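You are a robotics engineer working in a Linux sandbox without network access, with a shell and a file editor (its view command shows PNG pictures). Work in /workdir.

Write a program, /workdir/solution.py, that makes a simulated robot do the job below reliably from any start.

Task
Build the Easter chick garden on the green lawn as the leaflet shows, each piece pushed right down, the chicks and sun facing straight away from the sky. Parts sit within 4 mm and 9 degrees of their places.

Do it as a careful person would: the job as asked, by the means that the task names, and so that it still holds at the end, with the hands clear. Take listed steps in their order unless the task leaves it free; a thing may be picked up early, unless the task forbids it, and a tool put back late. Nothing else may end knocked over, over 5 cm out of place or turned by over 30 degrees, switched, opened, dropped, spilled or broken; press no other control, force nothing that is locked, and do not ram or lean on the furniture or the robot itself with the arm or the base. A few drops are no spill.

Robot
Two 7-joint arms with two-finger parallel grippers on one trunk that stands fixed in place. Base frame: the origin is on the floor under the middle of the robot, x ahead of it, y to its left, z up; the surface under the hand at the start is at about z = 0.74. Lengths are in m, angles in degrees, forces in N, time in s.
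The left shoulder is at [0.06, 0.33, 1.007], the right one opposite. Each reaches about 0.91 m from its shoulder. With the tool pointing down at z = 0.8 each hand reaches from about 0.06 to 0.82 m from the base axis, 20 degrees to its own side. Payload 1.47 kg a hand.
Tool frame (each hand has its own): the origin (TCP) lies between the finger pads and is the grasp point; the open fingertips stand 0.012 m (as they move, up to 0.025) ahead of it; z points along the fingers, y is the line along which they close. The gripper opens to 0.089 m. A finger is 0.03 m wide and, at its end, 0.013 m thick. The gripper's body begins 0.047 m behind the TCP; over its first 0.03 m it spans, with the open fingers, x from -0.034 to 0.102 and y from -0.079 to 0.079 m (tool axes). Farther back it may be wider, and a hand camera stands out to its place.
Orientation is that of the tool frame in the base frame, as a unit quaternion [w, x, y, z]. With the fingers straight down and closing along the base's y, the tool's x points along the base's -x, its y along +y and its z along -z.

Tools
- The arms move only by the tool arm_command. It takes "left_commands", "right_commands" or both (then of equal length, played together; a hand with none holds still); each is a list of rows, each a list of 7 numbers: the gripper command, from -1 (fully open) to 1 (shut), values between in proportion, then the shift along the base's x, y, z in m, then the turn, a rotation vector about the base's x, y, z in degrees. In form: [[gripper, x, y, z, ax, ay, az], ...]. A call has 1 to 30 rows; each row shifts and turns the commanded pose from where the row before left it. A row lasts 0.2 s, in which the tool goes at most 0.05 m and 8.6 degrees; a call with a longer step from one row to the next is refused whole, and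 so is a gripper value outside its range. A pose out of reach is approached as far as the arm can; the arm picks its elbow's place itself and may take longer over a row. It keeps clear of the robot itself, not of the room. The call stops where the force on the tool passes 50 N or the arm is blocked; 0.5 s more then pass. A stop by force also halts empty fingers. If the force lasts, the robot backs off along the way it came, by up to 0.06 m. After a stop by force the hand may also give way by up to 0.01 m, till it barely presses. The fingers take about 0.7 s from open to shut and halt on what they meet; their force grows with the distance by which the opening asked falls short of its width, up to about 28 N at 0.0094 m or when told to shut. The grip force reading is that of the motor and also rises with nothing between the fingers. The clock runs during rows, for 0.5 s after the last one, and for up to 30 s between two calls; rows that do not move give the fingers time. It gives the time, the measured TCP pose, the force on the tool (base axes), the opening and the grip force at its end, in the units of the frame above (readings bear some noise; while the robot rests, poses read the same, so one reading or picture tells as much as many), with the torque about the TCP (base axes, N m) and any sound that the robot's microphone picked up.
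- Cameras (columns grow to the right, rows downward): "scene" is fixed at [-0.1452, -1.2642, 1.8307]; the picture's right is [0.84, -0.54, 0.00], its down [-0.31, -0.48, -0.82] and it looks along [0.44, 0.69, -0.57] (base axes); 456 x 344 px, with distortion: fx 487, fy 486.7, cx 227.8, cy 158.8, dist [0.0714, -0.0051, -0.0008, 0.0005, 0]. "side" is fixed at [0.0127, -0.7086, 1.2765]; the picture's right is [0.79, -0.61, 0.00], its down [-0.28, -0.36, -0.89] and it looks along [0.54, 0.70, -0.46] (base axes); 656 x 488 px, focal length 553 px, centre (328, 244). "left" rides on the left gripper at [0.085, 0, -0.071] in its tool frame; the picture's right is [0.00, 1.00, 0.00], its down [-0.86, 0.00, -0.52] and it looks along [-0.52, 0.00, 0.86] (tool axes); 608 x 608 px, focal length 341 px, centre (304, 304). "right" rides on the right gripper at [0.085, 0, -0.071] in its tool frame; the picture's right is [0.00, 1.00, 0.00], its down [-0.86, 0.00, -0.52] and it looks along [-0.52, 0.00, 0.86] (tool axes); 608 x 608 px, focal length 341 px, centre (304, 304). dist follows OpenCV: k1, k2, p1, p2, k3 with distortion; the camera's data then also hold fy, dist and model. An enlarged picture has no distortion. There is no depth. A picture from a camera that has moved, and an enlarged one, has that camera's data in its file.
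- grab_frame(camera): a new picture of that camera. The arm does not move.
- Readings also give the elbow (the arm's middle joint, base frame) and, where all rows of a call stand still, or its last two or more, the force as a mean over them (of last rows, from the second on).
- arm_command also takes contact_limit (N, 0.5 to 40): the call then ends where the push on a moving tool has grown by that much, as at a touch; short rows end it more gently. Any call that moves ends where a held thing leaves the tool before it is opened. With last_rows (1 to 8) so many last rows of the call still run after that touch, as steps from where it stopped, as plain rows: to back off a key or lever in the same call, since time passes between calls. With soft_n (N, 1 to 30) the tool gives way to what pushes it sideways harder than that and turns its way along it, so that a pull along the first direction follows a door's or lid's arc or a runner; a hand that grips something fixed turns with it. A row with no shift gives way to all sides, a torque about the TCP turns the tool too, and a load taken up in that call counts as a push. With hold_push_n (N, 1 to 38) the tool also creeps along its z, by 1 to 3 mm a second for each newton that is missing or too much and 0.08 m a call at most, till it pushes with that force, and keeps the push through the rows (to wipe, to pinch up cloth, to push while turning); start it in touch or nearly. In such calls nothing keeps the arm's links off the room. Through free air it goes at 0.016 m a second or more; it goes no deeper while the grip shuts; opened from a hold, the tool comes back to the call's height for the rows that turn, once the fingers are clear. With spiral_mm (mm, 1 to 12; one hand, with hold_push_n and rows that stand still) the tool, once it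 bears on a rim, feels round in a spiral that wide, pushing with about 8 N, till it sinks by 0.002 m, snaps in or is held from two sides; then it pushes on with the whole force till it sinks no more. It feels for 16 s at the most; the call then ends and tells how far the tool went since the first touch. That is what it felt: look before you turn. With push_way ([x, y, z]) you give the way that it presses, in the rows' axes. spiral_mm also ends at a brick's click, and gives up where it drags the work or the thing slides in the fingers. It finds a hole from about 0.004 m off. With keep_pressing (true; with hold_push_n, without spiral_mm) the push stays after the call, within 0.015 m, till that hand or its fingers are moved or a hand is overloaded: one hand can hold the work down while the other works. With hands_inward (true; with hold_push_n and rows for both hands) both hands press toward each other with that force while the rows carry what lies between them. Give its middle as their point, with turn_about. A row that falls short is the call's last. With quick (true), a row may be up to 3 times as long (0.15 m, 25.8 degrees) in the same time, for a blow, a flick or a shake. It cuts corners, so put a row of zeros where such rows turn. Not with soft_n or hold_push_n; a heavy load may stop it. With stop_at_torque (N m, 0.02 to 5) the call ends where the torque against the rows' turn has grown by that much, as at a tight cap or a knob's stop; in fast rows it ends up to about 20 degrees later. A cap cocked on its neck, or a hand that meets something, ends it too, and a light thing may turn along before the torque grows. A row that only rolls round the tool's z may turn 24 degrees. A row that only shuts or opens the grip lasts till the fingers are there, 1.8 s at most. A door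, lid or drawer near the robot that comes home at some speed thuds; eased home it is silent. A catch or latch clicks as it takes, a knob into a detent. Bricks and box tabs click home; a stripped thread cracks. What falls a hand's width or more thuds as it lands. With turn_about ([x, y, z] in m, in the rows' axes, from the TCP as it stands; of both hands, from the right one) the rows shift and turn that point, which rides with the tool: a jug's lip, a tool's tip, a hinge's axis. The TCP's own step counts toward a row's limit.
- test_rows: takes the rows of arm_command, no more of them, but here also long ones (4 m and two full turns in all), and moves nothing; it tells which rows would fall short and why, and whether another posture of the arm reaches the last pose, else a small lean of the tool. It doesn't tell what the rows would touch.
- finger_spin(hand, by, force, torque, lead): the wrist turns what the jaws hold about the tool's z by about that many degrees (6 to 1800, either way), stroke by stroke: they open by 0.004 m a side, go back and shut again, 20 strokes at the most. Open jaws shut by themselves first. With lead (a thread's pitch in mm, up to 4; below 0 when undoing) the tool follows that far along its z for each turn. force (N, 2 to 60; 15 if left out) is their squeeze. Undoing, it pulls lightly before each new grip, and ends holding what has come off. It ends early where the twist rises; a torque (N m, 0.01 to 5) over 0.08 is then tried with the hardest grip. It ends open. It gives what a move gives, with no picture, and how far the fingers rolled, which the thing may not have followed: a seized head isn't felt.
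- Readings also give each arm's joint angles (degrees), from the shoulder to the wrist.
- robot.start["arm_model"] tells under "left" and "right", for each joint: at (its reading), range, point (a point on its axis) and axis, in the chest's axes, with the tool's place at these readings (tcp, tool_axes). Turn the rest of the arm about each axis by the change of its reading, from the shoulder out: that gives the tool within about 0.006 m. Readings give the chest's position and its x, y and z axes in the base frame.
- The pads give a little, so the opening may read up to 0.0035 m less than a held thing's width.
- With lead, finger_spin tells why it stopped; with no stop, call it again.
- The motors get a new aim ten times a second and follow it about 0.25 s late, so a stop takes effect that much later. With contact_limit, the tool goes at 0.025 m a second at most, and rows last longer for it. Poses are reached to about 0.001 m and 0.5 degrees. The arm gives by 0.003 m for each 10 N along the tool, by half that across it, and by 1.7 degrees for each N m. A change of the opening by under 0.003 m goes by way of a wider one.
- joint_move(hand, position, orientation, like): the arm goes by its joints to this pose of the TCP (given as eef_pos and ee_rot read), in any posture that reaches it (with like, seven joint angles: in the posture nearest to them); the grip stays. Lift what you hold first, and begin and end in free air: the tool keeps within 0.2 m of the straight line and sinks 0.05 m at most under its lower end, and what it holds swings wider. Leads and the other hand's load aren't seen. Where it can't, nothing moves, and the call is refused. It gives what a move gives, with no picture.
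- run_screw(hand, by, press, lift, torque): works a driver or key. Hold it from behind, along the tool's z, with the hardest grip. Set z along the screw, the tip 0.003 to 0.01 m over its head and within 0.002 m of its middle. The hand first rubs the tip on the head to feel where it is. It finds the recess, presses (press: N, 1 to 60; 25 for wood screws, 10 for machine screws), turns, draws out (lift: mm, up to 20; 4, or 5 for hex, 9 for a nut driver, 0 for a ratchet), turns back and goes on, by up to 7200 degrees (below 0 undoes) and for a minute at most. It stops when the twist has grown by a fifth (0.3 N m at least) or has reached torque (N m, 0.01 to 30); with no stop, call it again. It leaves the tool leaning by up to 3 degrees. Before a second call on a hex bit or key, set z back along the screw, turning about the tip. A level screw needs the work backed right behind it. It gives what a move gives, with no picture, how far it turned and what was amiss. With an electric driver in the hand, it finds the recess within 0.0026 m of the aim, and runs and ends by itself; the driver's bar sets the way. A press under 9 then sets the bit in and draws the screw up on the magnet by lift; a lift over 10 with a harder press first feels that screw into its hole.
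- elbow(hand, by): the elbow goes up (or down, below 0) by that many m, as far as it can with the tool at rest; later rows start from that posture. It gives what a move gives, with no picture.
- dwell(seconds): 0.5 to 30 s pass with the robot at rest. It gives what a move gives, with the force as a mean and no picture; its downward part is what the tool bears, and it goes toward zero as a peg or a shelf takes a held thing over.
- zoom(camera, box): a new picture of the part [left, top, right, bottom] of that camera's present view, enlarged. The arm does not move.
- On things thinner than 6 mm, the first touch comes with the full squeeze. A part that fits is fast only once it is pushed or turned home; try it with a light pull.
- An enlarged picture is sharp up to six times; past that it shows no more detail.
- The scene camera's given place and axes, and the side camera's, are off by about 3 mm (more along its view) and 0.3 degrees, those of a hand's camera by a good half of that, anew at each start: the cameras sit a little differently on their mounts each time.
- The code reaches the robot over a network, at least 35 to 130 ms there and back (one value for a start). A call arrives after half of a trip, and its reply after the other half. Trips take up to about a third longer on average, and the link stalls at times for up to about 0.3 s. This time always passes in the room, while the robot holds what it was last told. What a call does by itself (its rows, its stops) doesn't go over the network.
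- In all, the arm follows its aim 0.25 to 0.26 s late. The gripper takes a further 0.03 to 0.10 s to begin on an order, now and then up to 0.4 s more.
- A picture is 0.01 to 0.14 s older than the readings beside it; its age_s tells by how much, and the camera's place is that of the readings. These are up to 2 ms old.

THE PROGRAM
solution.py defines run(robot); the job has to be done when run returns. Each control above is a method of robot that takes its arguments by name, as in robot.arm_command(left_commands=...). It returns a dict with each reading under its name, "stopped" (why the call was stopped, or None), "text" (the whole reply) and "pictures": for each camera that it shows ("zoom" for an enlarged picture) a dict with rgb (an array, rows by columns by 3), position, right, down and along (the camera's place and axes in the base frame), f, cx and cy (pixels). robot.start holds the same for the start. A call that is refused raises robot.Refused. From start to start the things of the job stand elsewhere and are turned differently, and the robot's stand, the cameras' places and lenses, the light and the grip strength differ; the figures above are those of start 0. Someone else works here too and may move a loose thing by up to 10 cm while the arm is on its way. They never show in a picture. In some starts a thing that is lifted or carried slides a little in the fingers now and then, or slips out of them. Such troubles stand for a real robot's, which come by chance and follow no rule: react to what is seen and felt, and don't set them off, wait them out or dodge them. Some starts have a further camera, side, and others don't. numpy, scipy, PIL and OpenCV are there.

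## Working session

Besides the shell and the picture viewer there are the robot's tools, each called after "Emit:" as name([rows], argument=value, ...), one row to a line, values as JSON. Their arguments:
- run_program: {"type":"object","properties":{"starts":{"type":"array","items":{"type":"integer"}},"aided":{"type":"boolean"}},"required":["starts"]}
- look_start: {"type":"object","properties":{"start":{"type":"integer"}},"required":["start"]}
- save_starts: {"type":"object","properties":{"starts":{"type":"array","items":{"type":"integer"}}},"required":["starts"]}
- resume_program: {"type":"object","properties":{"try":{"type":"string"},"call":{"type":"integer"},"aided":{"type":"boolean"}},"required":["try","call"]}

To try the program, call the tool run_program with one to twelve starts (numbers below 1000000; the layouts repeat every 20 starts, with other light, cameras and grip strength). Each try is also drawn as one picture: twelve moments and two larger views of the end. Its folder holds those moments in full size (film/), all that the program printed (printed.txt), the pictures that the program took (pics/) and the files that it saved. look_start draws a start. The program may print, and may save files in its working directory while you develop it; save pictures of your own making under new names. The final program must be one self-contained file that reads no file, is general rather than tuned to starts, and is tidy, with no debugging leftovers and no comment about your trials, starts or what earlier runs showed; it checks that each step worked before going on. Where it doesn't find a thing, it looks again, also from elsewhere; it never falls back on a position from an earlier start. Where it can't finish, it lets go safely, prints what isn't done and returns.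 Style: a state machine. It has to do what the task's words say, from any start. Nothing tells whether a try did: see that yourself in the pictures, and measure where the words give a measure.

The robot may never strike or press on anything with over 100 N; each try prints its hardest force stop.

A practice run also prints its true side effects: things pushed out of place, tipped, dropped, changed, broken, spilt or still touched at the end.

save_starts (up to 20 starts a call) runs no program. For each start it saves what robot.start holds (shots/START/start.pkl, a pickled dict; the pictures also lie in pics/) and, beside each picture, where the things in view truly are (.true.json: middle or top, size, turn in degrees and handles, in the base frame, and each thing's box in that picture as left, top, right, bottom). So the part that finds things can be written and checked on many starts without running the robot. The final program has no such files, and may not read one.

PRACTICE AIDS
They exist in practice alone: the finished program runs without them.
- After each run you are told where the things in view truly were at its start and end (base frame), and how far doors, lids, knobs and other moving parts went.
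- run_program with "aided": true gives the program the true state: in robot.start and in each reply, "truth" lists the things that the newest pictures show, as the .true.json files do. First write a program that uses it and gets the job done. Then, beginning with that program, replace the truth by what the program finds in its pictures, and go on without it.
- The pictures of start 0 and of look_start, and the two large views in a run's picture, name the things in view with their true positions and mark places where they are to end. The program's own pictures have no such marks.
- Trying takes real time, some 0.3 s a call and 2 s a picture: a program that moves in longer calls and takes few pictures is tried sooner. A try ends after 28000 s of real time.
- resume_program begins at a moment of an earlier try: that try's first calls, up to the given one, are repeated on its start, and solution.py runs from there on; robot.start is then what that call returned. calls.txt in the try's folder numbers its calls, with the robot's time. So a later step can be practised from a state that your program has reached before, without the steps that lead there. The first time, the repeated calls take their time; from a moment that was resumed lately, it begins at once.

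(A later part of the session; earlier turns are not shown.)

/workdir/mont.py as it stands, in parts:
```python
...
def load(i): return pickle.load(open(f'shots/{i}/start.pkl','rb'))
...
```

View /workdir/v/a.png

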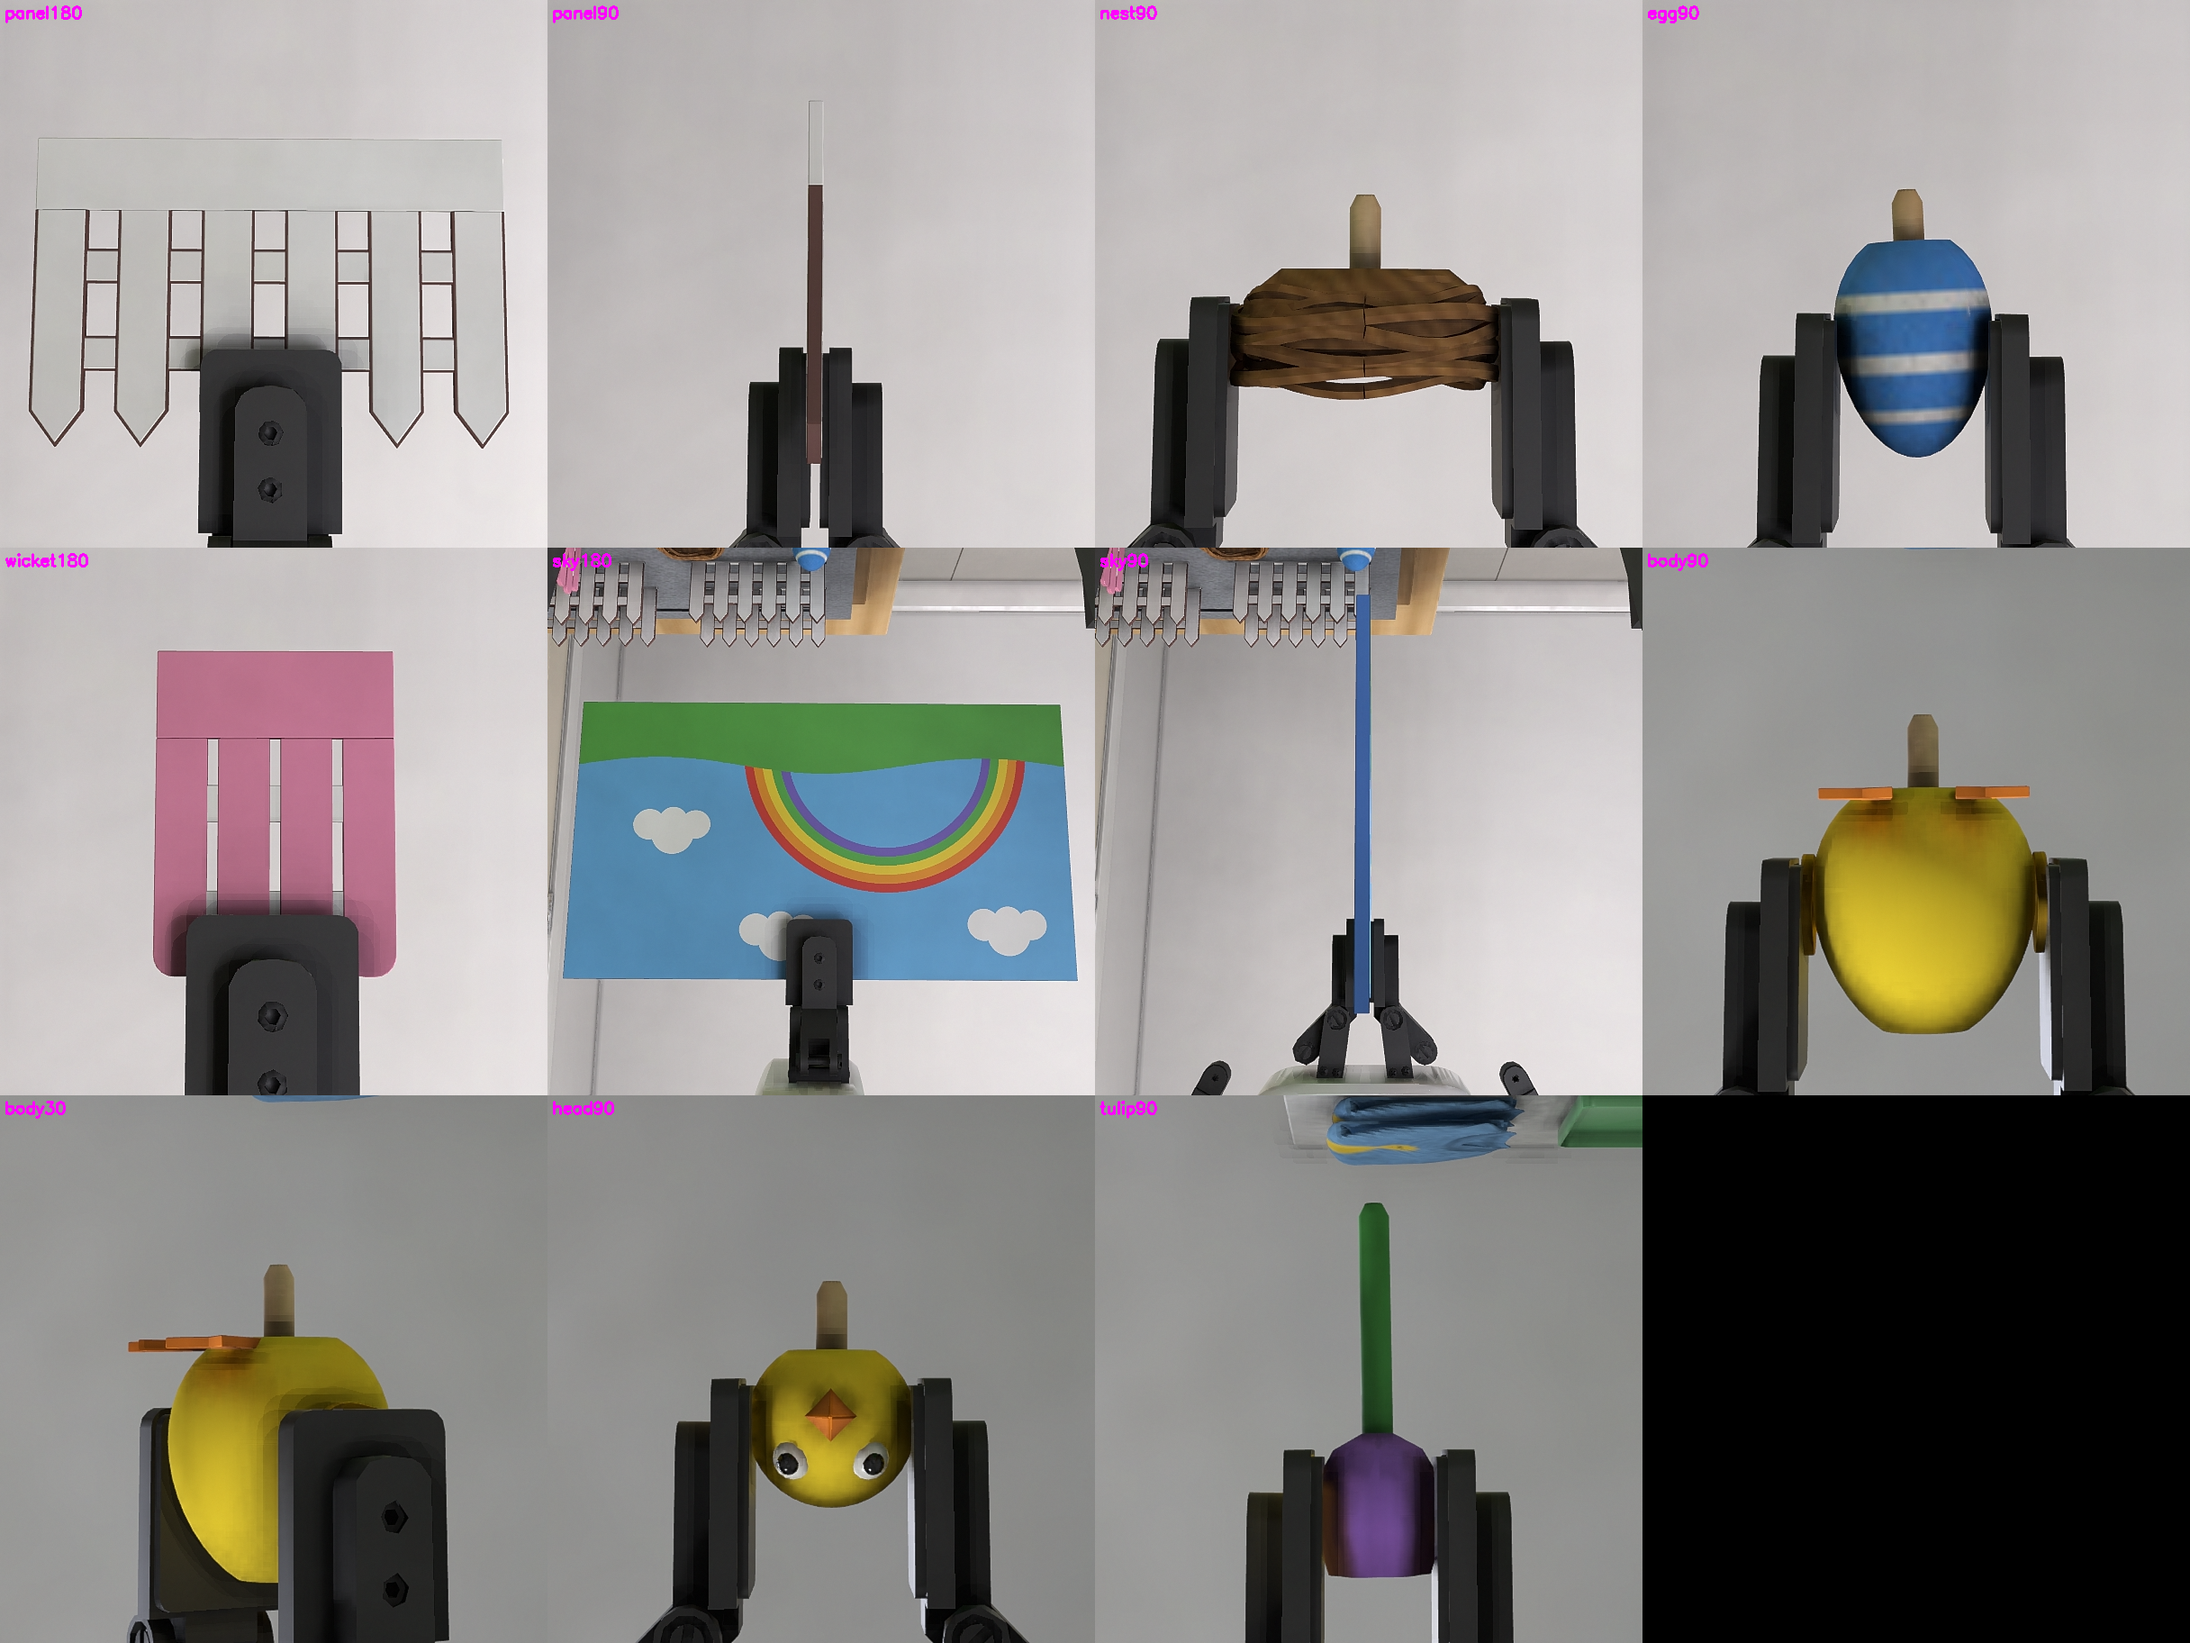

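```bash
cd /workdir && ls -la && cat lib0.py && cat lib1.py && cat solution.py
```

```text
total 84
drwxr-xr-x  7 agent agent 4096 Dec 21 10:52 .
drwxr-xr-x 22 root  root  4096 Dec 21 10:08 ..
-rw-r--r--  1 agent agent  801 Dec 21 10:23 an1.py
-rw-r--r--  1 agent agent 4097 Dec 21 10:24 an2.py
-rw-r--r--  1 agent agent 1173 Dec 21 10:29 an3.py
-rw-r--r--  1 agent agent 2107 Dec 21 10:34 an4.py
-rw-r--r--  1 agent agent  372 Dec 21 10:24 best4.pkl
-rw-r--r--  1 agent agent 3181 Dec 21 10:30 lib0.py
-rw-r--r--  1 agent agent 1212 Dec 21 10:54 lib1.py
-rw-r--r--  1 agent agent  794 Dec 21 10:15 mont.py
drwxr-xr-x  2 agent agent 4096 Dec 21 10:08 pics
-rw-r--r--  1 agent agent  171 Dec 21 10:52 pp.sh
drwxr-xr-x 10 agent agent 4096 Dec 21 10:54 runs
drwxr-xr-x 22 agent agent 4096 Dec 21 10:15 shots
-rw-r--r--  1 agent agent 7633 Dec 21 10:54 solution.py
drwxr-xr-x  3 agent agent 4096 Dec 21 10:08 start0
-rw-r--r--  1 agent agent  587 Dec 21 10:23 sv.py
-rw-r--r--  1 agent agent  454 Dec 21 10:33 sv2.py
drwxr-xr-x  2 agent agent 4096 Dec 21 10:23 v
import numpy as np, pickle
from scipy.spatial.transform import Rotation as Rot
DOWN = Rot.from_quat([0, 1, 0, 0])
def q2r(q): return Rot.from_quat([q[1], q[2], q[3], q[0]])
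def down(yaw=0, pitch=0, roll=0):
    return Rot.from_euler('z', yaw, degrees=True) * Rot.from_euler('x', roll, degrees=True) * Rot.from_euler('y', -pitch, degrees=True) * DOWN
class Bot:
    def __init__(s, robot):
        s.r = robot; s.last = robot.start; s.g = {'left': -1, 'right': -1}; s.n = 0
    def pos(s, h): return np.array(s.last[h + '_eef_pos'])
    def rot(s, h): return q2r(s.last[h + '_ee_rot'])
    def cmd(s, h, rows, **k):
        s.last = s.r.arm_command(**{h + '_commands': [[float(x) for x in r] for r in rows]}, **k)
        return s.last
    def move(s, h, p, R=None, g=None, step=0.04, astep=8, **k):
        if g is not None: s.g[h] = g
        d = np.array(p) - s.pos(h)
        rv = np.zeros(3) if R is None else (R * s.rot(h).inv()).as_rotvec(degrees=True)
        n = int(max(1, np.ceil(np.linalg.norm(d) / step), np.ceil(np.linalg.norm(rv) / astep)))
        rows = [[s.g[h], *(d / n), *(rv / n)]] * n
        for i in range(0, n, 30):
            r = s.cmd(h, rows[i:i + 30], **k)
            if r['stopped']: break
        print('move', h, np.round(p, 4), 'err mm', np.round((s.pos(h) - p) * 1000, 1), 'aerr', None if R is None else np.round((R.inv()*s.rot(h)).as_rotvec(degrees=True),2), r['stopped'], r[h+'_joint angles'], r[h+'_ft_force'], r['clock'], list(r['pictures']))
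        return r
CAM = np.array([0.085, 0, -0.071])
def project(p, X):
    d = np.atleast_2d(X) - p['position']
    z = d @ p['along']
    return np.stack([p['cx'] + p['f'] * (d @ p['right']) / z, p['cy'] + p['f'] * (d @ p['down']) / z], 1)
def campose(b, h, cam, R):
    return b.move(h, np.array(cam) - R.apply(CAM), R)
def zoom_at(b, h, pic, X, half):
    u = project(pic, X)[0]
    s = min(300, max(52, half * pic['f'] / np.linalg.norm(np.array(X) - pic['position'])))
    u = np.clip(u, s, 608 - s)
    return b.r.zoom(camera=h, box=[int(u[0] - s), int(u[1] - s), int(u[0] - s) + int(2 * s), int(u[1] - s) + int(2 * s)])['pictures']['zoom']
def grab(b, h):
    return b.r.grab_frame(camera=h)['pictures'][h]
def gap2g(w): return float(np.clip(1 - w / 0.0445, -1, 1))
def show(b, h, tag=''):
    r = b.last
    print(tag, 't', r['clock'], np.round(b.pos(h) * 1000, 1), r[h + '_ee_rot'], 'F', r.get(h + '_mean force', r[h + '_ft_force']), 'T', r[h + '_torque'], 'gap', r[h + '_finger_gap'], r[h + '_grip_force'], r['stopped'], {k: v for k, v in r.items() if k not in ('text', 'pictures', 'stopped', 'clock', 'truth') and not k.startswith(('left', 'right', 'chest'))})
def step(b, h, d=(0, 0, 0), n=1, still=0, a=(0, 0, 0), **k):
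    return b.cmd(h, [[b.g[h], *(np.array(d) / n), *(np.array(a) / n)]] * n + [[b.g[h], 0, 0, 0, 0, 0, 0]] * still, **k)
def fine(b, h, p, R, n=2):
    for i in range(n):
        step(b, h, np.array(p) - b.pos(h), a=(R * b.rot(h).inv()).as_rotvec(degrees=True), still=2)
    show(b, h, 'fine %s' % np.round((b.pos(h) - p) * 1000, 1))
def truth(r, name):
    print([(t['centre'], t['yaw'], t['tilt'], t['foot_top_z']) for t in r.get('truth', []) if t['name'] == name])
class Arm:
    def __init__(s, b, h):
        s.b, s.h = b, h; s.sync(); s.g = -1
    def sync(s): s.p, s.R = s.b.pos(s.h), s.b.rot(s.h)
    def go(s, p, R=None, step=0.04, astep=8, still=0, press=False, **k):
        R = s.R if R is None else R
        p0 = s.p
        d = np.array(p) - s.p; rv = (R * s.R.inv()).as_rotvec(degrees=True)
        n = int(max(1, np.ceil(np.linalg.norm(d) / step), np.ceil(np.linalg.norm(rv) / astep)))
        rows = [[s.g, *(d / n), *(rv / n)]] * n + [[s.g, 0, 0, 0, 0, 0, 0]] * still
        s.p, s.R = np.array(p, float), R
        for i in range(0, len(rows), 30):
            r = s.b.cmd(s.h, rows[i:i + 30], **k)
            if r['stopped']:
                if 'on the row' in r['stopped']: s.p = p0 + d * (d @ (s.b.pos(s.h) - p0)) / (d @ d)
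                else: s.sync(); show(s.b, s.h, '  !stop')
                return r
        if not press and np.linalg.norm(s.b.pos(s.h) - p) > 0.0025:
            show(s.b, s.h, '  !%s' % np.round(np.array(p) * 1000, 1)); s.sync()
        return r
    def grip(s, w):
        s.g = gap2g(w); return s.b.cmd(s.h, [[s.g, 0, 0, 0, 0, 0, 0]])
def LW(u, v, z=0): return np.array([0.545 + v / 1000, -0.025 - u / 1000, 0.780 + z / 1000])
import numpy as np, pickle
from scipy.spatial.transform import Rotation as Rot
DOWN = Rot.from_quat([0, 1, 0, 0])
def q2r(q): return Rot.from_quat([q[1], q[2], q[3], q[0]])
def down(yaw=0, pitch=0, roll=0):
    return Rot.from_euler('z', yaw, degrees=True) * Rot.from_euler('x', roll, degrees=True) * Rot.from_euler('y', -pitch, degrees=True) * DOWN
class Bot:
    def __init__(s, robot):
        s.r = robot; s.last = robot.start; s.g = {'left': -1, 'right': -1}; s.n = 0
    def pos(s, h): return np.array(s.last[h + '_eef_pos'])
    def rot(s, h): return q2r(s.last[h + '_ee_rot'])
    def cmd(s, h, rows, **k):
        s.last = s.r.arm_command(**{h + '_commands': [[float(x) for x in r] for r in rows]}, **k)
        return s.last
    def move(s, h, p, R=None, g=None, step=0.04, astep=8, **k):
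        if g is not None: s.g[h] = g
        d = np.array(p) - s.pos(h)
        rv = np.zeros(3) if R is None else (R * s.rot(h).inv()).as_rotvec(degrees=True)
        n = int(max(1, np.ceil(np.linalg.norm(d) / step), np.ceil(np.linalg.norm(rv) / astep)))
        rows = [[s.g[h], *(d / n), *(rv / n)]] * n
        for i in range(0, n, 30):
            r = s.cmd(h, rows[i:i + 30], **k)
            if r['stopped']: break
        print('move', h, np.round(p, 4), 'err mm', np.round((s.pos(h) - p) * 1000, 1), 'aerr', None if R is None else np.round((R.inv()*s.rot(h)).as_rotvec(degrees=True),2), r['stopped'], r[h+'_joint angles'], r[h+'_ft_force'], r['clock'], list(r['pictures']))
        return r
CAM = np.array([0.085, 0, -0.071])
def project(p, X):
    d = np.atleast_2d(X) - p['position']
    z = d @ p['along']
    return np.stack([p['cx'] + p['f'] * (d @ p['right']) / z, p['cy'] + p['f'] * (d @ p['down']) / z], 1)
def campose(b, h, cam, R):
    return b.move(h, np.array(cam) - R.apply(CAM), R)
def zoom_at(b, h, pic, X, half):
    u = project(pic, X)[0]
    s = min(300, max(52, half * pic['f'] / np.linalg.norm(np.array(X) - pic['position'])))
    u = np.clip(u, s, 608 - s)
    return b.r.zoom(camera=h, box=[int(u[0] - s), int(u[1] - s), int(u[0] - s) + int(2 * s), int(u[1] - s) + int(2 * s)])['pictures']['zoom']
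def grab(b, h):
    return b.r.grab_frame(camera=h)['pictures'][h]
def gap2g(w): return float(np.clip(1 - w / 0.0445, -1, 1))
def show(b, h, tag=''):
    r = b.last
    print(tag, 't', r['clock'], np.round(b.pos(h) * 1000, 1), r[h + '_ee_rot'], 'F', r.get(h + '_mean force', r[h + '_ft_force']), 'T', r[h + '_torque'], 'gap', r[h + '_finger_gap'], r[h + '_grip_force'], r['stopped'], {k: v for k, v in r.items() if k not in ('text', 'pictures', 'stopped', 'clock', 'truth') and not k.startswith(('left', 'right', 'chest'))})
def step(b, h, d=(0, 0, 0), n=1, still=0, a=(0, 0, 0), **k):
    return b.cmd(h, [[b.g[h], *(np.array(d) / n), *(np.array(a) / n)]] * n + [[b.g[h], 0, 0, 0, 0, 0, 0]] * still, **k)
def fine(b, h, p, R, n=2):
    for i in range(n):
        step(b, h, np.array(p) - b.pos(h), a=(R * b.rot(h).inv()).as_rotvec(degrees=True), still=2)
    show(b, h, 'fine %s' % np.round((b.pos(h) - p) * 1000, 1))
def truth(r, name):
    print([(t['centre'], t['yaw'], t['tilt'], t['foot_top_z']) for t in r.get('truth', []) if t['name'] == name])
class Arm:
    def __init__(s, b, h):
        s.b, s.h = b, h; s.sync(); s.g = -1
    def sync(s): s.p, s.R = s.b.pos(s.h), s.b.rot(s.h)
    def go(s, p, R=None, step=0.04, astep=8, still=0, press=False, **k):
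        R = s.R if R is None else R
        p0 = s.p
        d = np.array(p) - s.p; rv = (R * s.R.inv()).as_rotvec(degrees=True)
        n = int(max(1, np.ceil(np.linalg.norm(d) / step), np.ceil(np.linalg.norm(rv) / astep)))
        rows = [[s.g, *(d / n), *(rv / n)]] * n + [[s.g, 0, 0, 0, 0, 0, 0]] * still
        s.p, s.R = np.array(p, float), R
        for i in range(0, len(rows), 30):
            r = s.b.cmd(s.h, rows[i:i + 30], **k)
            if r['stopped']:
                if 'on the row' in r['stopped']: s.p = p0 + d * (d @ (s.b.pos(s.h) - p0)) / (d @ d)
                else: s.sync(); show(s.b, s.h, '  !stop')
                return r
        if not press and np.linalg.norm(s.b.pos(s.h) - p) > 0.0025:
            show(s.b, s.h, '  !%s' % np.round(np.array(p) * 1000, 1)); s.sync()
        return r
    def grip(s, w):
        s.g = gap2g(w); return s.b.cmd(s.h, [[s.g, 0, 0, 0, 0, 0, 0]])
def LW(u, v, z=0): return np.array([0.545 + v / 1000, -0.025 - u / 1000, 0.780 + z / 1000])
def run(robot):
    b = Bot(robot); A = {h: Arm(b, h) for h in ('left', 'right')}
    log = []
    def shot(h, tag, T):
        p = grab(b, h)
        log.append((tag, h, {k: v for k, v in b.last.items() if k != 'pictures'}, p, [zoom_at(b, h, p, X, s) for X, s in T]))
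    def job(name, h, src, yaw0, hg, w, size, offs, depth=0.015, high=0.95, views=(0, 90), lim=3):
        a = A[h]; print('==', name); o = 'left' if h == 'right' else 'right'; sg = 1 if h == 'left' else -1
        R0 = down(yaw0)
        g0 = np.array([*src, 0.767 + hg + 0.014])
        a.g = gap2g(w + 0.016)
        a.go([g0[0], g0[1], max(high, a.p[2])], R0)
        a.go(g0 + [0, 0, 0.04]); a.go(g0, step=0.01, still=2, contact_limit=5)
        a.grip(0); a.go(a.p, still=2); show(b, h, 'closed')
        a.go(a.p + [0, 0, 0.02], step=0.005)
        a.go([*a.p[:2], high])
        for v in views:
            a.go([0.45, 0.10 * sg, 1.08], down(sg * v), still=2)
            shot(o, f'{name}{v}', [(b.pos(h) - [0, 0, hg / 2 + 0.02], size)])
        a.go([*g0[:2], high], R0)
        for dx, dy in list(offs) + [(0, 0)]:
            t = g0 + np.array([dx, dy, 0]) / 1000
            a.go(t + [0, 0, depth + 0.008], step=0.02, still=1); e1 = b.pos(h) - a.p
            a.go(t + [0, 0, depth + 0.002], step=0.003, still=1); e2 = b.pos(h) - a.p
            m = b.pos(h) - g0
            r = a.go(t + [0, 0, depth - 0.007], step=0.002, contact_limit=lim, press=True)
            print('off', (dx, dy), 'e', np.round(e1 * 1000, 1), np.round(e2 * 1000, 1), 'before', np.round(m * 1000, 1), 'after', np.round((b.pos(h) - g0) * 1000, 1), r[h + '_ft_force'], 'TOUCH' if r['stopped'] else 'in', r[h + '_ee_rot'])
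            if (dx, dy) != (0, 0): a.go([*a.p[:2], g0[2] + depth + 0.014], step=0.006)
        r = a.go(a.p - [0, 0, 0.012], step=0.002, contact_limit=8, press=True); show(b, h, 'pushed, dz %.1f' % ((b.pos(h) - g0)[2] * 1000))
        a.grip(w + 0.012)
        a.go(a.p + [0, 0, 0.03], step=0.015); a.go([*a.p[:2], high])
    A['left'].go([0.45, 0.25, 1.03], down(45)); A['right'].go([0.45, -0.25, 1.05], down(-90)); A['right'].go([0.45, -0.15, 1.0], down(-90, -110))
    cross = lambda L: [(d, 0) for d in L] + [(0, d) for d in L]
    job('panel', 'left', (0.505, 0.276), 180, 0.044, 0.003, 0.065, cross([.5, -.5, 1, -1, 1.5, -1.5, 2.2, -2.2]), views=(180, 90))
    job('nest', 'left', (0.55, 0.212), 90, 0.015, 0.053, 0.04, [], depth=0.012, views=(90,))
    job('egg', 'left', (0.46, 0.212), 90, 0.026, 0.03, 0.04, [], depth=0.008, views=(90,))
    job('wicket', 'left', (0.639, 0.215), 90, 0.046, 0.003, 0.05, [], views=(180,))
    job('sky', 'left', (0.58, 0.367), 180, 0.108, 0.005, 0.14, cross([.5, -.5, 1, -1, 1.5, -1.5]), high=1.04, views=(180, 90))
    A['right'].go([0.45, -0.3, 1.05], down(-90))
    A['left'].go([0.45, 0.25, 1.05], down(90)); A['left'].go([0.45, 0.15, 1.0], down(90, -110))
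    job('body', 'right', (0.57, -0.262), -35, 0.024, 0.046, 0.045, [], depth=0.012, views=(90, 30))
    job('head', 'right', (0.67, -0.34), -50, 0.017, 0.031, 0.035, [], depth=0.011, views=(90,))
    job('tulip', 'right', (0.58, -0.405), -90, 0.044, 0.022, 0.045, cross([1, -1, 1.7, -1.7, 2.4, -2.4]), views=(90,))
    pickle.dump(log, open('survey.pkl', 'wb'))
```

View /workdir/start0/pics/000_side.png

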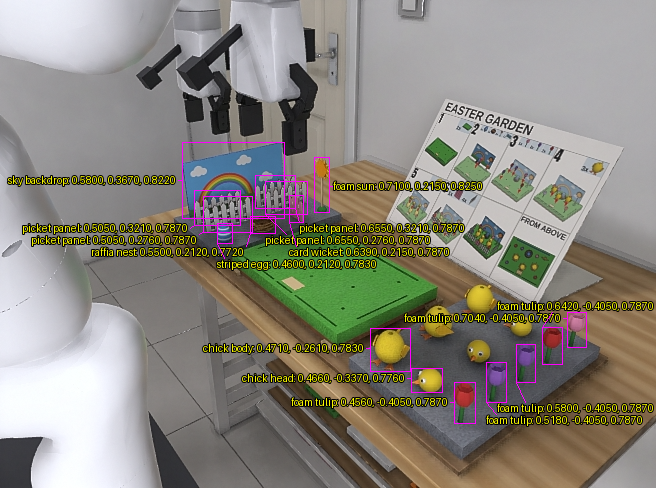

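```bash
cd /workdir && cat an2.py an4.py sv.py sv2.py pp.sh mont.py; ls shots/3 shots/3/pics; python3 - <<'E'
import json,glob,pickle
import numpy as np
for s in [0,3,7,12,19]:
    f=glob.glob(f'shots/{s}/**/*scene*.true.json',recursive=True)[0]
    d=json.load(open(f))
    print(s,f)
    things=d if isinstance(d,list) else d.get('things',d)
    for t in things[:20]:
        print('   ',{k:v for k,v in t.items() if k not in('box',)})
    if s==3: break
E
```

```text
import pickle, numpy as np, cv2
from lib0 import *
from scipy.optimize import least_squares
np.set_printoptions(precision=4,suppress=True,linewidth=200)
log=pickle.load(open('runs/004_start4/survey.pkl','rb'))
def ray(p,u):
    u=np.atleast_2d(u)
    return p['along']+np.outer((u[:,0]-p['cx'])/p['f'],p['right'])+np.outer((u[:,1]-p['cy'])/p['f'],p['down'])
def onz(p,u,z):
    d=ray(p,u); return p['position']+d*((z-p['position'][2])/d[:,2:3])
def holes(p):
    im=p['rgb'].astype(np.float32); g=im[...,1]
    green=((g>1.25*im[...,0])&(g>1.25*im[...,2])&(g>100)).astype(np.uint8)
    n,lab,st,c=cv2.connectedComponentsWithStats(1-green)
    out=[]
    for k in range(1,n):
        x,y,w,h,a=st[k]
        if a<20 or x<4 or y<4 or x+w>604 or y+h>604: continue
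        if max(w,h)>1.8*min(w,h) or a<0.6*w*h or max(w,h)*0.3/p['f']>0.015: continue
        sub=g[y-3:y+h+3,x-3:x+w+3]
        bg=np.median(np.r_[sub[0],sub[-1],sub[:,0],sub[:,-1]])
        wgt=np.clip((0.8*bg-sub)/(0.3*bg),0,1)
        if wgt.sum()<10: continue
        yy,xx=np.mgrid[y-3:y+h+3,x-3:x+w+3]
        out.append(((wgt*xx).sum()/wgt.sum()+.5,(wgt*yy).sum()/wgt.sum()+.5,wgt.sum()))
    return np.array(out).reshape(-1,3)
obs=[];P=[]
for vi,(tag,h,r,p,zs) in enumerate(log[:3]):
    for qi,q in enumerate([p]+zs):
        for u in holes(q):
            X=onz(q,u[:2],0.772)[0]
            if not(0.45<X[0]<0.7 and abs(X[1]+0.02)<0.15): continue
            k=[i for i,Y in enumerate(P) if np.linalg.norm(X-Y)<0.01]
            if not k: P.append(X); k=[len(P)-1]
            obs.append((vi,qi,k[0],q,u))
P=np.array(P);print(len(P))
def cam(vi,q,x,mode):
    r=log[vi][2]
    M=np.stack([q['right'],q['down'],q['along']],1)
    pos=q['position']
    if mode==1:
        R=q2r(r['right_ee_rot']); s,c=0.5166,np.sqrt(1-0.5166**2)
        M=R.as_matrix()@np.array([[0,1,0],[-c,0,-s],[-s,0,c]]).T; pos=r['right_eef_pos']+R.apply(CAM)
    M2=M@Rot.from_rotvec(x[3:6]).as_matrix()
    return dict(position=pos+M@x[:3],right=M2[:,0],down=M2[:,1],along=M2[:,2],f=q['f']*(1+x[6]),cx=q['cx'],cy=q['cy'])
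for mode in (0,1):
  for free in (0,1,2):
    def res(x):
        out=[]
        for vi,qi,k,q,u in obs:
            if qi==0: continue
            X=np.r_[x[8+2*k:10+2*k],x[7]]
            c=cam(vi,q,x,mode)
            out+=list((onz(c,u[:2],x[7])[0]-X)[:2]*1000)
        w=[[1e6]*7,[50,50,50,50,50,50,1e6],[50]*7][free]
        return np.r_[out,x[:7]*w]
    x0=np.r_[np.zeros(7),0.772,P[:,:2].ravel()]
    s=least_squares(res,x0)
    print(mode,free,'rms mm',np.sqrt(np.mean(s.fun[:-7]**2)),s.x[:3]*1000,np.degrees(s.x[3:6]),s.x[6],'z',s.x[7], s.x[8:].reshape(-1,2).mean(0))
    if mode==0 and free==1: best=s.x
print(best[8:].reshape(-1,2))
d=[ (onz(cam(vi,q,best,0),u[:2],best[7])[0][:2]-best[8+2*k:10+2*k])*1000 for vi,qi,k,q,u in obs if qi==0]
for vi in range(3): print('full', np.mean([x for x,o in zip(d,[o for o in obs if o[1]==0]) if o[0]==vi],0))
# ortho picture
def ortho(c,rgb,x0,x1,y0,y1,z,res):
    xs=np.arange(x1,x0,-res); ys=np.arange(y1,y0,-res)
    X,Y=np.meshgrid(xs,ys,indexing='ij')
    u=project(c,np.stack([X.ravel(),Y.ravel(),np.full(X.size,z)],1)).reshape(*X.shape,2).astype(np.float32)-0.5
    return cv2.remap(rgb,u[...,0],u[...,1],cv2.INTER_LINEAR)
acc=None
for vi in (1,0,2):
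  for q in [log[vi][3]]:
    o=ortho(cam(vi,q,best,0),q['rgb'],0.44,0.72,-0.22,0.18,best[7],0.00025)
    acc=o if acc is None else np.where((o.sum(2)>0)[...,None],o,acc)
for vi in (0,2):
  for q in log[vi][4]:
    o=ortho(cam(vi,q,best,0),q['rgb'],0.44,0.72,-0.22,0.18,best[7],0.00025)
    m=cv2.erode((o.sum(2)>0).astype(np.uint8),np.ones((5,5)))>0
    acc=np.where(m[...,None],o,acc)
cv2.imwrite('v/a.png',acc[...,::-1])
g=acc[...,1].astype(float)
n,lab,st,c=cv2.connectedComponentsWithStats(((g<120)&(acc[...,0]<70)).astype(np.uint8))
for k in range(1,n):
    x,y,w,h,a=st[k]
    if a>200: print('x %.4f..%.4f y %.4f..%.4f'%(0.72-(y+h-.5)*.00025,0.72-(y-.5)*.00025,0.18-(x+w-.5)*.00025,0.18-(x-.5)*.00025),'c %.4f %.4f'%(0.72-c[k][1]*.00025,0.18-c[k][0]*.00025),'size',h/4,w/4)
pickle.dump(best,open('best4.pkl','wb'))
import pickle, numpy as np, cv2
from lib0 import *
from sv import tile
np.set_printoptions(precision=4,suppress=True,linewidth=200)
log={l[0]:l for l in pickle.load(open('runs/004_start4/survey.pkl','rb'))}
best=pickle.load(open('best4.pkl','rb'))
def cal(q,x=best):
    M=np.stack([q['right'],q['down'],q['along']],1)
    M2=M@Rot.from_rotvec(x[3:6]).as_matrix()
    return dict(q,position=q['position']+M@x[:3],right=M2[:,0],down=M2[:,1],along=M2[:,2])
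def ray(p,u):
    u=np.atleast_2d(u)
    d=p['along']+np.outer((u[:,0]-p['cx'])/p['f'],p['right'])+np.outer((u[:,1]-p['cy'])/p['f'],p['down'])
    return d/np.linalg.norm(d,axis=1)[:,None]
def onz(p,u,z):
    d=ray(p,u); return p['position']+d*((z-p['position'][2])/d[:,2:3])
def tri(*obs):
    A=np.zeros((3,3));b=np.zeros(3)
    for p,u in obs:
        d=ray(p,u)[0];M=np.eye(3)-np.outer(d,d);A+=M;b+=M@p['position']
    return np.linalg.solve(A,b)
if __name__=='__main__':
    A=[cal(q) for q in log['rtray'][4]]; B=[cal(q) for q in log['rtray_low'][4]]
    fa=lambda x,y:(608-x%608,608-y%608)
    fb=lambda x,y:(608-(x/.7)%608,608-(y/.7)%608)
    print('hole1',tri((A[0],fa(842,317)),(B[0],fb(615,112))))
    for a,b in [((831,575),(564,381)),((948,570),(638,379)),((1040,527),(698,365)),((1137,441),(759,336))]:
        print('toe',tri((A[0],fa(*a)),(B[0],fb(*b))))
    print('beak',tri((A[3],fa(195,1124)),(B[1],fb(997,274))))
    print('eye',tri((A[3],fa(322,1060)),(B[1],fb(1076,207))),tri((A[3],fa(183,960)),(B[1],fb(990,180))))
    print('head',tri((A[3],fa(317,866)),(B[1],fb(1073,187))))
    for k,(h,t) in enumerate([((842,317),[(831,575),(1137,441)]),((1463,302),[(1334,466),(1524,607)]),((2075,300),[(2019,607),(2261,575)])]):
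        H=onz(A[k],fa(*h),0.8115)[0]; T=onz(A[k],[fa(*x) for x in t],0.7685); d=T.mean(0)-H
        print(H,T.mean(0),np.degrees(np.arctan2(-d[1],-d[0])))
    for k,(c,t) in enumerate([((317,866),(195,1124)),((926,973),(982,1165)),((1528,996),(1401,1089))]):
        H=onz(A[3+k],fa(*c),0.7815)[0]; T=onz(A[3+k],fa(*t),0.7795)[0]; d=T-H
        print(H,T,np.degrees(np.arctan2(-d[1],-d[0])),np.linalg.norm(d))
import pickle, cv2, numpy as np, sys
def tile(ims, cols, size=None):
    if size: ims=[cv2.resize(i,(size,size),interpolation=cv2.INTER_AREA) for i in ims]
    ims=list(ims)
    while len(ims)%cols: ims.append(np.zeros_like(ims[0]))
    return np.vstack([np.hstack(ims[i:i+cols]) for i in range(0,len(ims),cols)])
if __name__=='__main__':
    log=pickle.load(open(sys.argv[1],'rb'))
    for tag,h,r,p,zs in log:
        ims=[np.ascontiguousarray(q['rgb'][::-1,::-1,::-1]) for q in [p]+zs]
        cv2.imwrite(f'v/{tag}.png',tile(ims,3 if len(ims)<=6 else 4))
        print(tag,len(ims))
import pickle, cv2, numpy as np, sys
from sv import tile
log=pickle.load(open(sys.argv[1],'rb'))
size=int(sys.argv[2]); cols=int(sys.argv[3]); full=len(sys.argv)>4
ims=[]
for tag,h,r,p,zs in log:
    for q in ([p] if full else [])+zs:
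        im=cv2.resize(np.ascontiguousarray(q['rgb'][::-1,::-1,::-1]),(size,size),interpolation=cv2.INTER_AREA)
        cv2.putText(im,tag,(5,20),0,.6,(255,0,255),2); ims.append(im)
cv2.imwrite('v/a.png',tile(ims,cols))
sed -E "s/\{'.*//; s/stopped in row ([0-9]+) \((left|right) hand\): the force on the tool changed.*/TOUCH\1/; s/; the commanded.*//; s/ T \[[^]]*\]//; s/None \{\}//" "$1"
import pickle, numpy as np, cv2, sys
def load(i): return pickle.load(open(f'shots/{i}/start.pkl','rb'))
if __name__=='__main__':
    for cam in ['side','right','left']:
        for part in range(2):
            ims=[]
            for i in range(part*10,part*10+10):
                d=load(i)
                if cam in d['pictures']:
                    im=d['pictures'][cam]['rgb'][:,:,::-1].copy()
                else: im=np.zeros((488,656,3),np.uint8)
                im=cv2.resize(im,(480,400 if cam=='side' else 480),interpolation=cv2.INTER_AREA)
                cv2.putText(im,str(i),(5,25),0,1,(0,0,255),2)
                ims.append(im)
            ims+= [np.zeros_like(ims[0])]*2
            cv2.imwrite(f'v/m_{cam}{part}.png',np.vstack([np.hstack(ims[r*4:r*4+4]) for r in range(3)]))
shots/3:
pics
start.pkl

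shots/3/pics:
000_left.json
000_left.png
000_left.true.json
000_right.json
000_right.png
000_right.true.json
000_scene.json
000_scene.png
000_scene.true.json
000_side.json
000_side.png
000_side.true.json
0 shots/0/pics/000_scene.true.json
    {'name': 'sky backdrop', 'centre': [0.58, 0.367, 0.822], 'size': [0.25, 0.005, 0.14], 'yaw': 0.0, 'tilt': 1, 'foot_top_z': [0.752, 0.892]}
    {'name': 'foam sun', 'centre': [0.71, 0.215, 0.825], 'size': [0.056, 0.022, 0.142], 'yaw': -90.0, 'tilt': 0, 'foot_top_z': [0.754, 0.896]}
    {'name': 'picket panel', 'centre': [0.655, 0.321, 0.787], 'size': [0.11, 0.003, 0.071], 'yaw': 0.0, 'tilt': 2, 'foot_top_z': [0.752, 0.823]}
    {'name': 'picket panel', 'centre': [0.505, 0.321, 0.787], 'size': [0.11, 0.003, 0.071], 'yaw': 0.0, 'tilt': 2, 'foot_top_z': [0.752, 0.823]}
    {'name': 'picket panel', 'centre': [0.655, 0.276, 0.787], 'size': [0.11, 0.003, 0.071], 'yaw': 0.0, 'tilt': 2, 'foot_top_z': [0.752, 0.823]}
    {'name': 'picket panel', 'centre': [0.505, 0.276, 0.787], 'size': [0.11, 0.003, 0.071], 'yaw': 0.0, 'tilt': 2, 'foot_top_z': [0.752, 0.823]}
    {'name': 'card wicket', 'centre': [0.639, 0.215, 0.787], 'size': [0.046, 0.003, 0.07], 'yaw': -90.0, 'tilt': 2, 'foot_top_z': [0.752, 0.822]}
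    {'name': 'raffia nest', 'centre': [0.55, 0.212, 0.772], 'size': [0.053, 0.05, 0.036], 'yaw': -90.0, 'tilt': 0, 'foot_top_z': [0.754, 0.79]}
    {'name': 'striped egg', 'centre': [0.46, 0.212, 0.783], 'size': [0.03, 0.03, 0.05], 'yaw': -90.0, 'tilt': 0, 'foot_top_z': [0.758, 0.808]}
    {'name': 'foam tulip', 'centre': [0.456, -0.405, 0.787], 'size': [0.022, 0.022, 0.07], 'yaw': -90.0, 'tilt': 0, 'foot_top_z': [0.752, 0.822]}
    {'name': 'foam tulip', 'centre': [0.58, -0.405, 0.787], 'size': [0.022, 0.022, 0.07], 'yaw': -90.0, 'tilt': 0, 'foot_top_z': [0.752, 0.822]}
    {'name': 'foam tulip', 'centre': [0.704, -0.405, 0.787], 'size': [0.022, 0.022, 0.07], 'yaw': -90.0, 'tilt': 0, 'foot_top_z': [0.752, 0.822]}
    {'name': 'foam tulip', 'centre': [0.518, -0.405, 0.787], 'size': [0.022, 0.022, 0.07], 'yaw': -90.0, 'tilt': 0, 'foot_top_z': [0.752, 0.822]}
    {'name': 'foam tulip', 'centre': [0.642, -0.405, 0.787], 'size': [0.022, 0.022, 0.07], 'yaw': -90.0, 'tilt': 0, 'foot_top_z': [0.752, 0.822]}
    {'name': 'chick body', 'centre': [0.471, -0.261, 0.783], 'size': [0.046, 0.057, 0.058], 'yaw': -70.0, 'tilt': 0, 'foot_top_z': [0.754, 0.812]}
    {'name': 'chick head', 'centre': [0.466, -0.337, 0.776], 'size': [0.031, 0.041, 0.042], 'yaw': -120.0, 'tilt': 0, 'foot_top_z': [0.755, 0.797]}
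3 shots/3/pics/000_scene.true.json
    {'name': 'sky backdrop', 'centre': [0.58, 0.367, 0.822], 'size': [0.25, 0.005, 0.14], 'yaw': 0.0, 'tilt': 1, 'foot_top_z': [0.752, 0.892]}
    {'name': 'foam sun', 'centre': [0.71, 0.215, 0.825], 'size': [0.056, 0.022, 0.142], 'yaw': -90.0, 'tilt': 0, 'foot_top_z': [0.754, 0.896]}
    {'name': 'picket panel', 'centre': [0.655, 0.321, 0.787], 'size': [0.11, 0.003, 0.071], 'yaw': 0.0, 'tilt': 2, 'foot_top_z': [0.752, 0.823]}
    {'name': 'picket panel', 'centre': [0.505, 0.321, 0.787], 'size': [0.11, 0.003, 0.071], 'yaw': 0.0, 'tilt': 2, 'foot_top_z': [0.752, 0.823]}
    {'name': 'picket panel', 'centre': [0.655, 0.276, 0.787], 'size': [0.11, 0.003, 0.071], 'yaw': 0.0, 'tilt': 2, 'foot_top_z': [0.752, 0.823]}
    {'name': 'picket panel', 'centre': [0.505, 0.276, 0.787], 'size': [0.11, 0.003, 0.071], 'yaw': 0.0, 'tilt': 2, 'foot_top_z': [0.752, 0.823]}
    {'name': 'card wicket', 'centre': [0.639, 0.215, 0.787], 'size': [0.046, 0.003, 0.07], 'yaw': -90.0, 'tilt': 2, 'foot_top_z': [0.752, 0.822]}
    {'name': 'raffia nest', 'centre': [0.55, 0.212, 0.772], 'size': [0.053, 0.05, 0.036], 'yaw': -90.0, 'tilt': 0, 'foot_top_z': [0.754, 0.79]}
    {'name': 'striped egg', 'centre': [0.46, 0.212, 0.783], 'size': [0.03, 0.03, 0.05], 'yaw': -90.0, 'tilt': 0, 'foot_top_z': [0.758, 0.808]}
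    {'name': 'foam tulip', 'centre': [0.456, -0.405, 0.787], 'size': [0.022, 0.022, 0.07], 'yaw': -90.0, 'tilt': 0, 'foot_top_z': [0.752, 0.822]}
    {'name': 'foam tulip', 'centre': [0.58, -0.405, 0.787], 'size': [0.022, 0.022, 0.07], 'yaw': -90.0, 'tilt': 0, 'foot_top_z': [0.752, 0.822]}
    {'name': 'foam tulip', 'centre': [0.704, -0.405, 0.787], 'size': [0.022, 0.022, 0.07], 'yaw': -90.0, 'tilt': 0, 'foot_top_z': [0.752, 0.822]}
    {'name': 'foam tulip', 'centre': [0.518, -0.405, 0.787], 'size': [0.022, 0.022, 0.07], 'yaw': -90.0, 'tilt': 0, 'foot_top_z': [0.752, 0.822]}
    {'name': 'foam tulip', 'centre': [0.642, -0.405, 0.787], 'size': [0.022, 0.022, 0.07], 'yaw': -90.0, 'tilt': 0, 'foot_top_z': [0.752, 0.822]}
    {'name': 'chick body', 'centre': [0.471, -0.262, 0.783], 'size': [0.046, 0.057, 0.058], 'yaw': -70.0, 'tilt': 0, 'foot_top_z': [0.754, 0.812]}
    {'name': 'chick head', 'centre': [0.466, -0.338, 0.776], 'size': [0.031, 0.041, 0.042], 'yaw': -120.0, 'tilt': 0, 'foot_top_z': [0.755, 0.797]}
```

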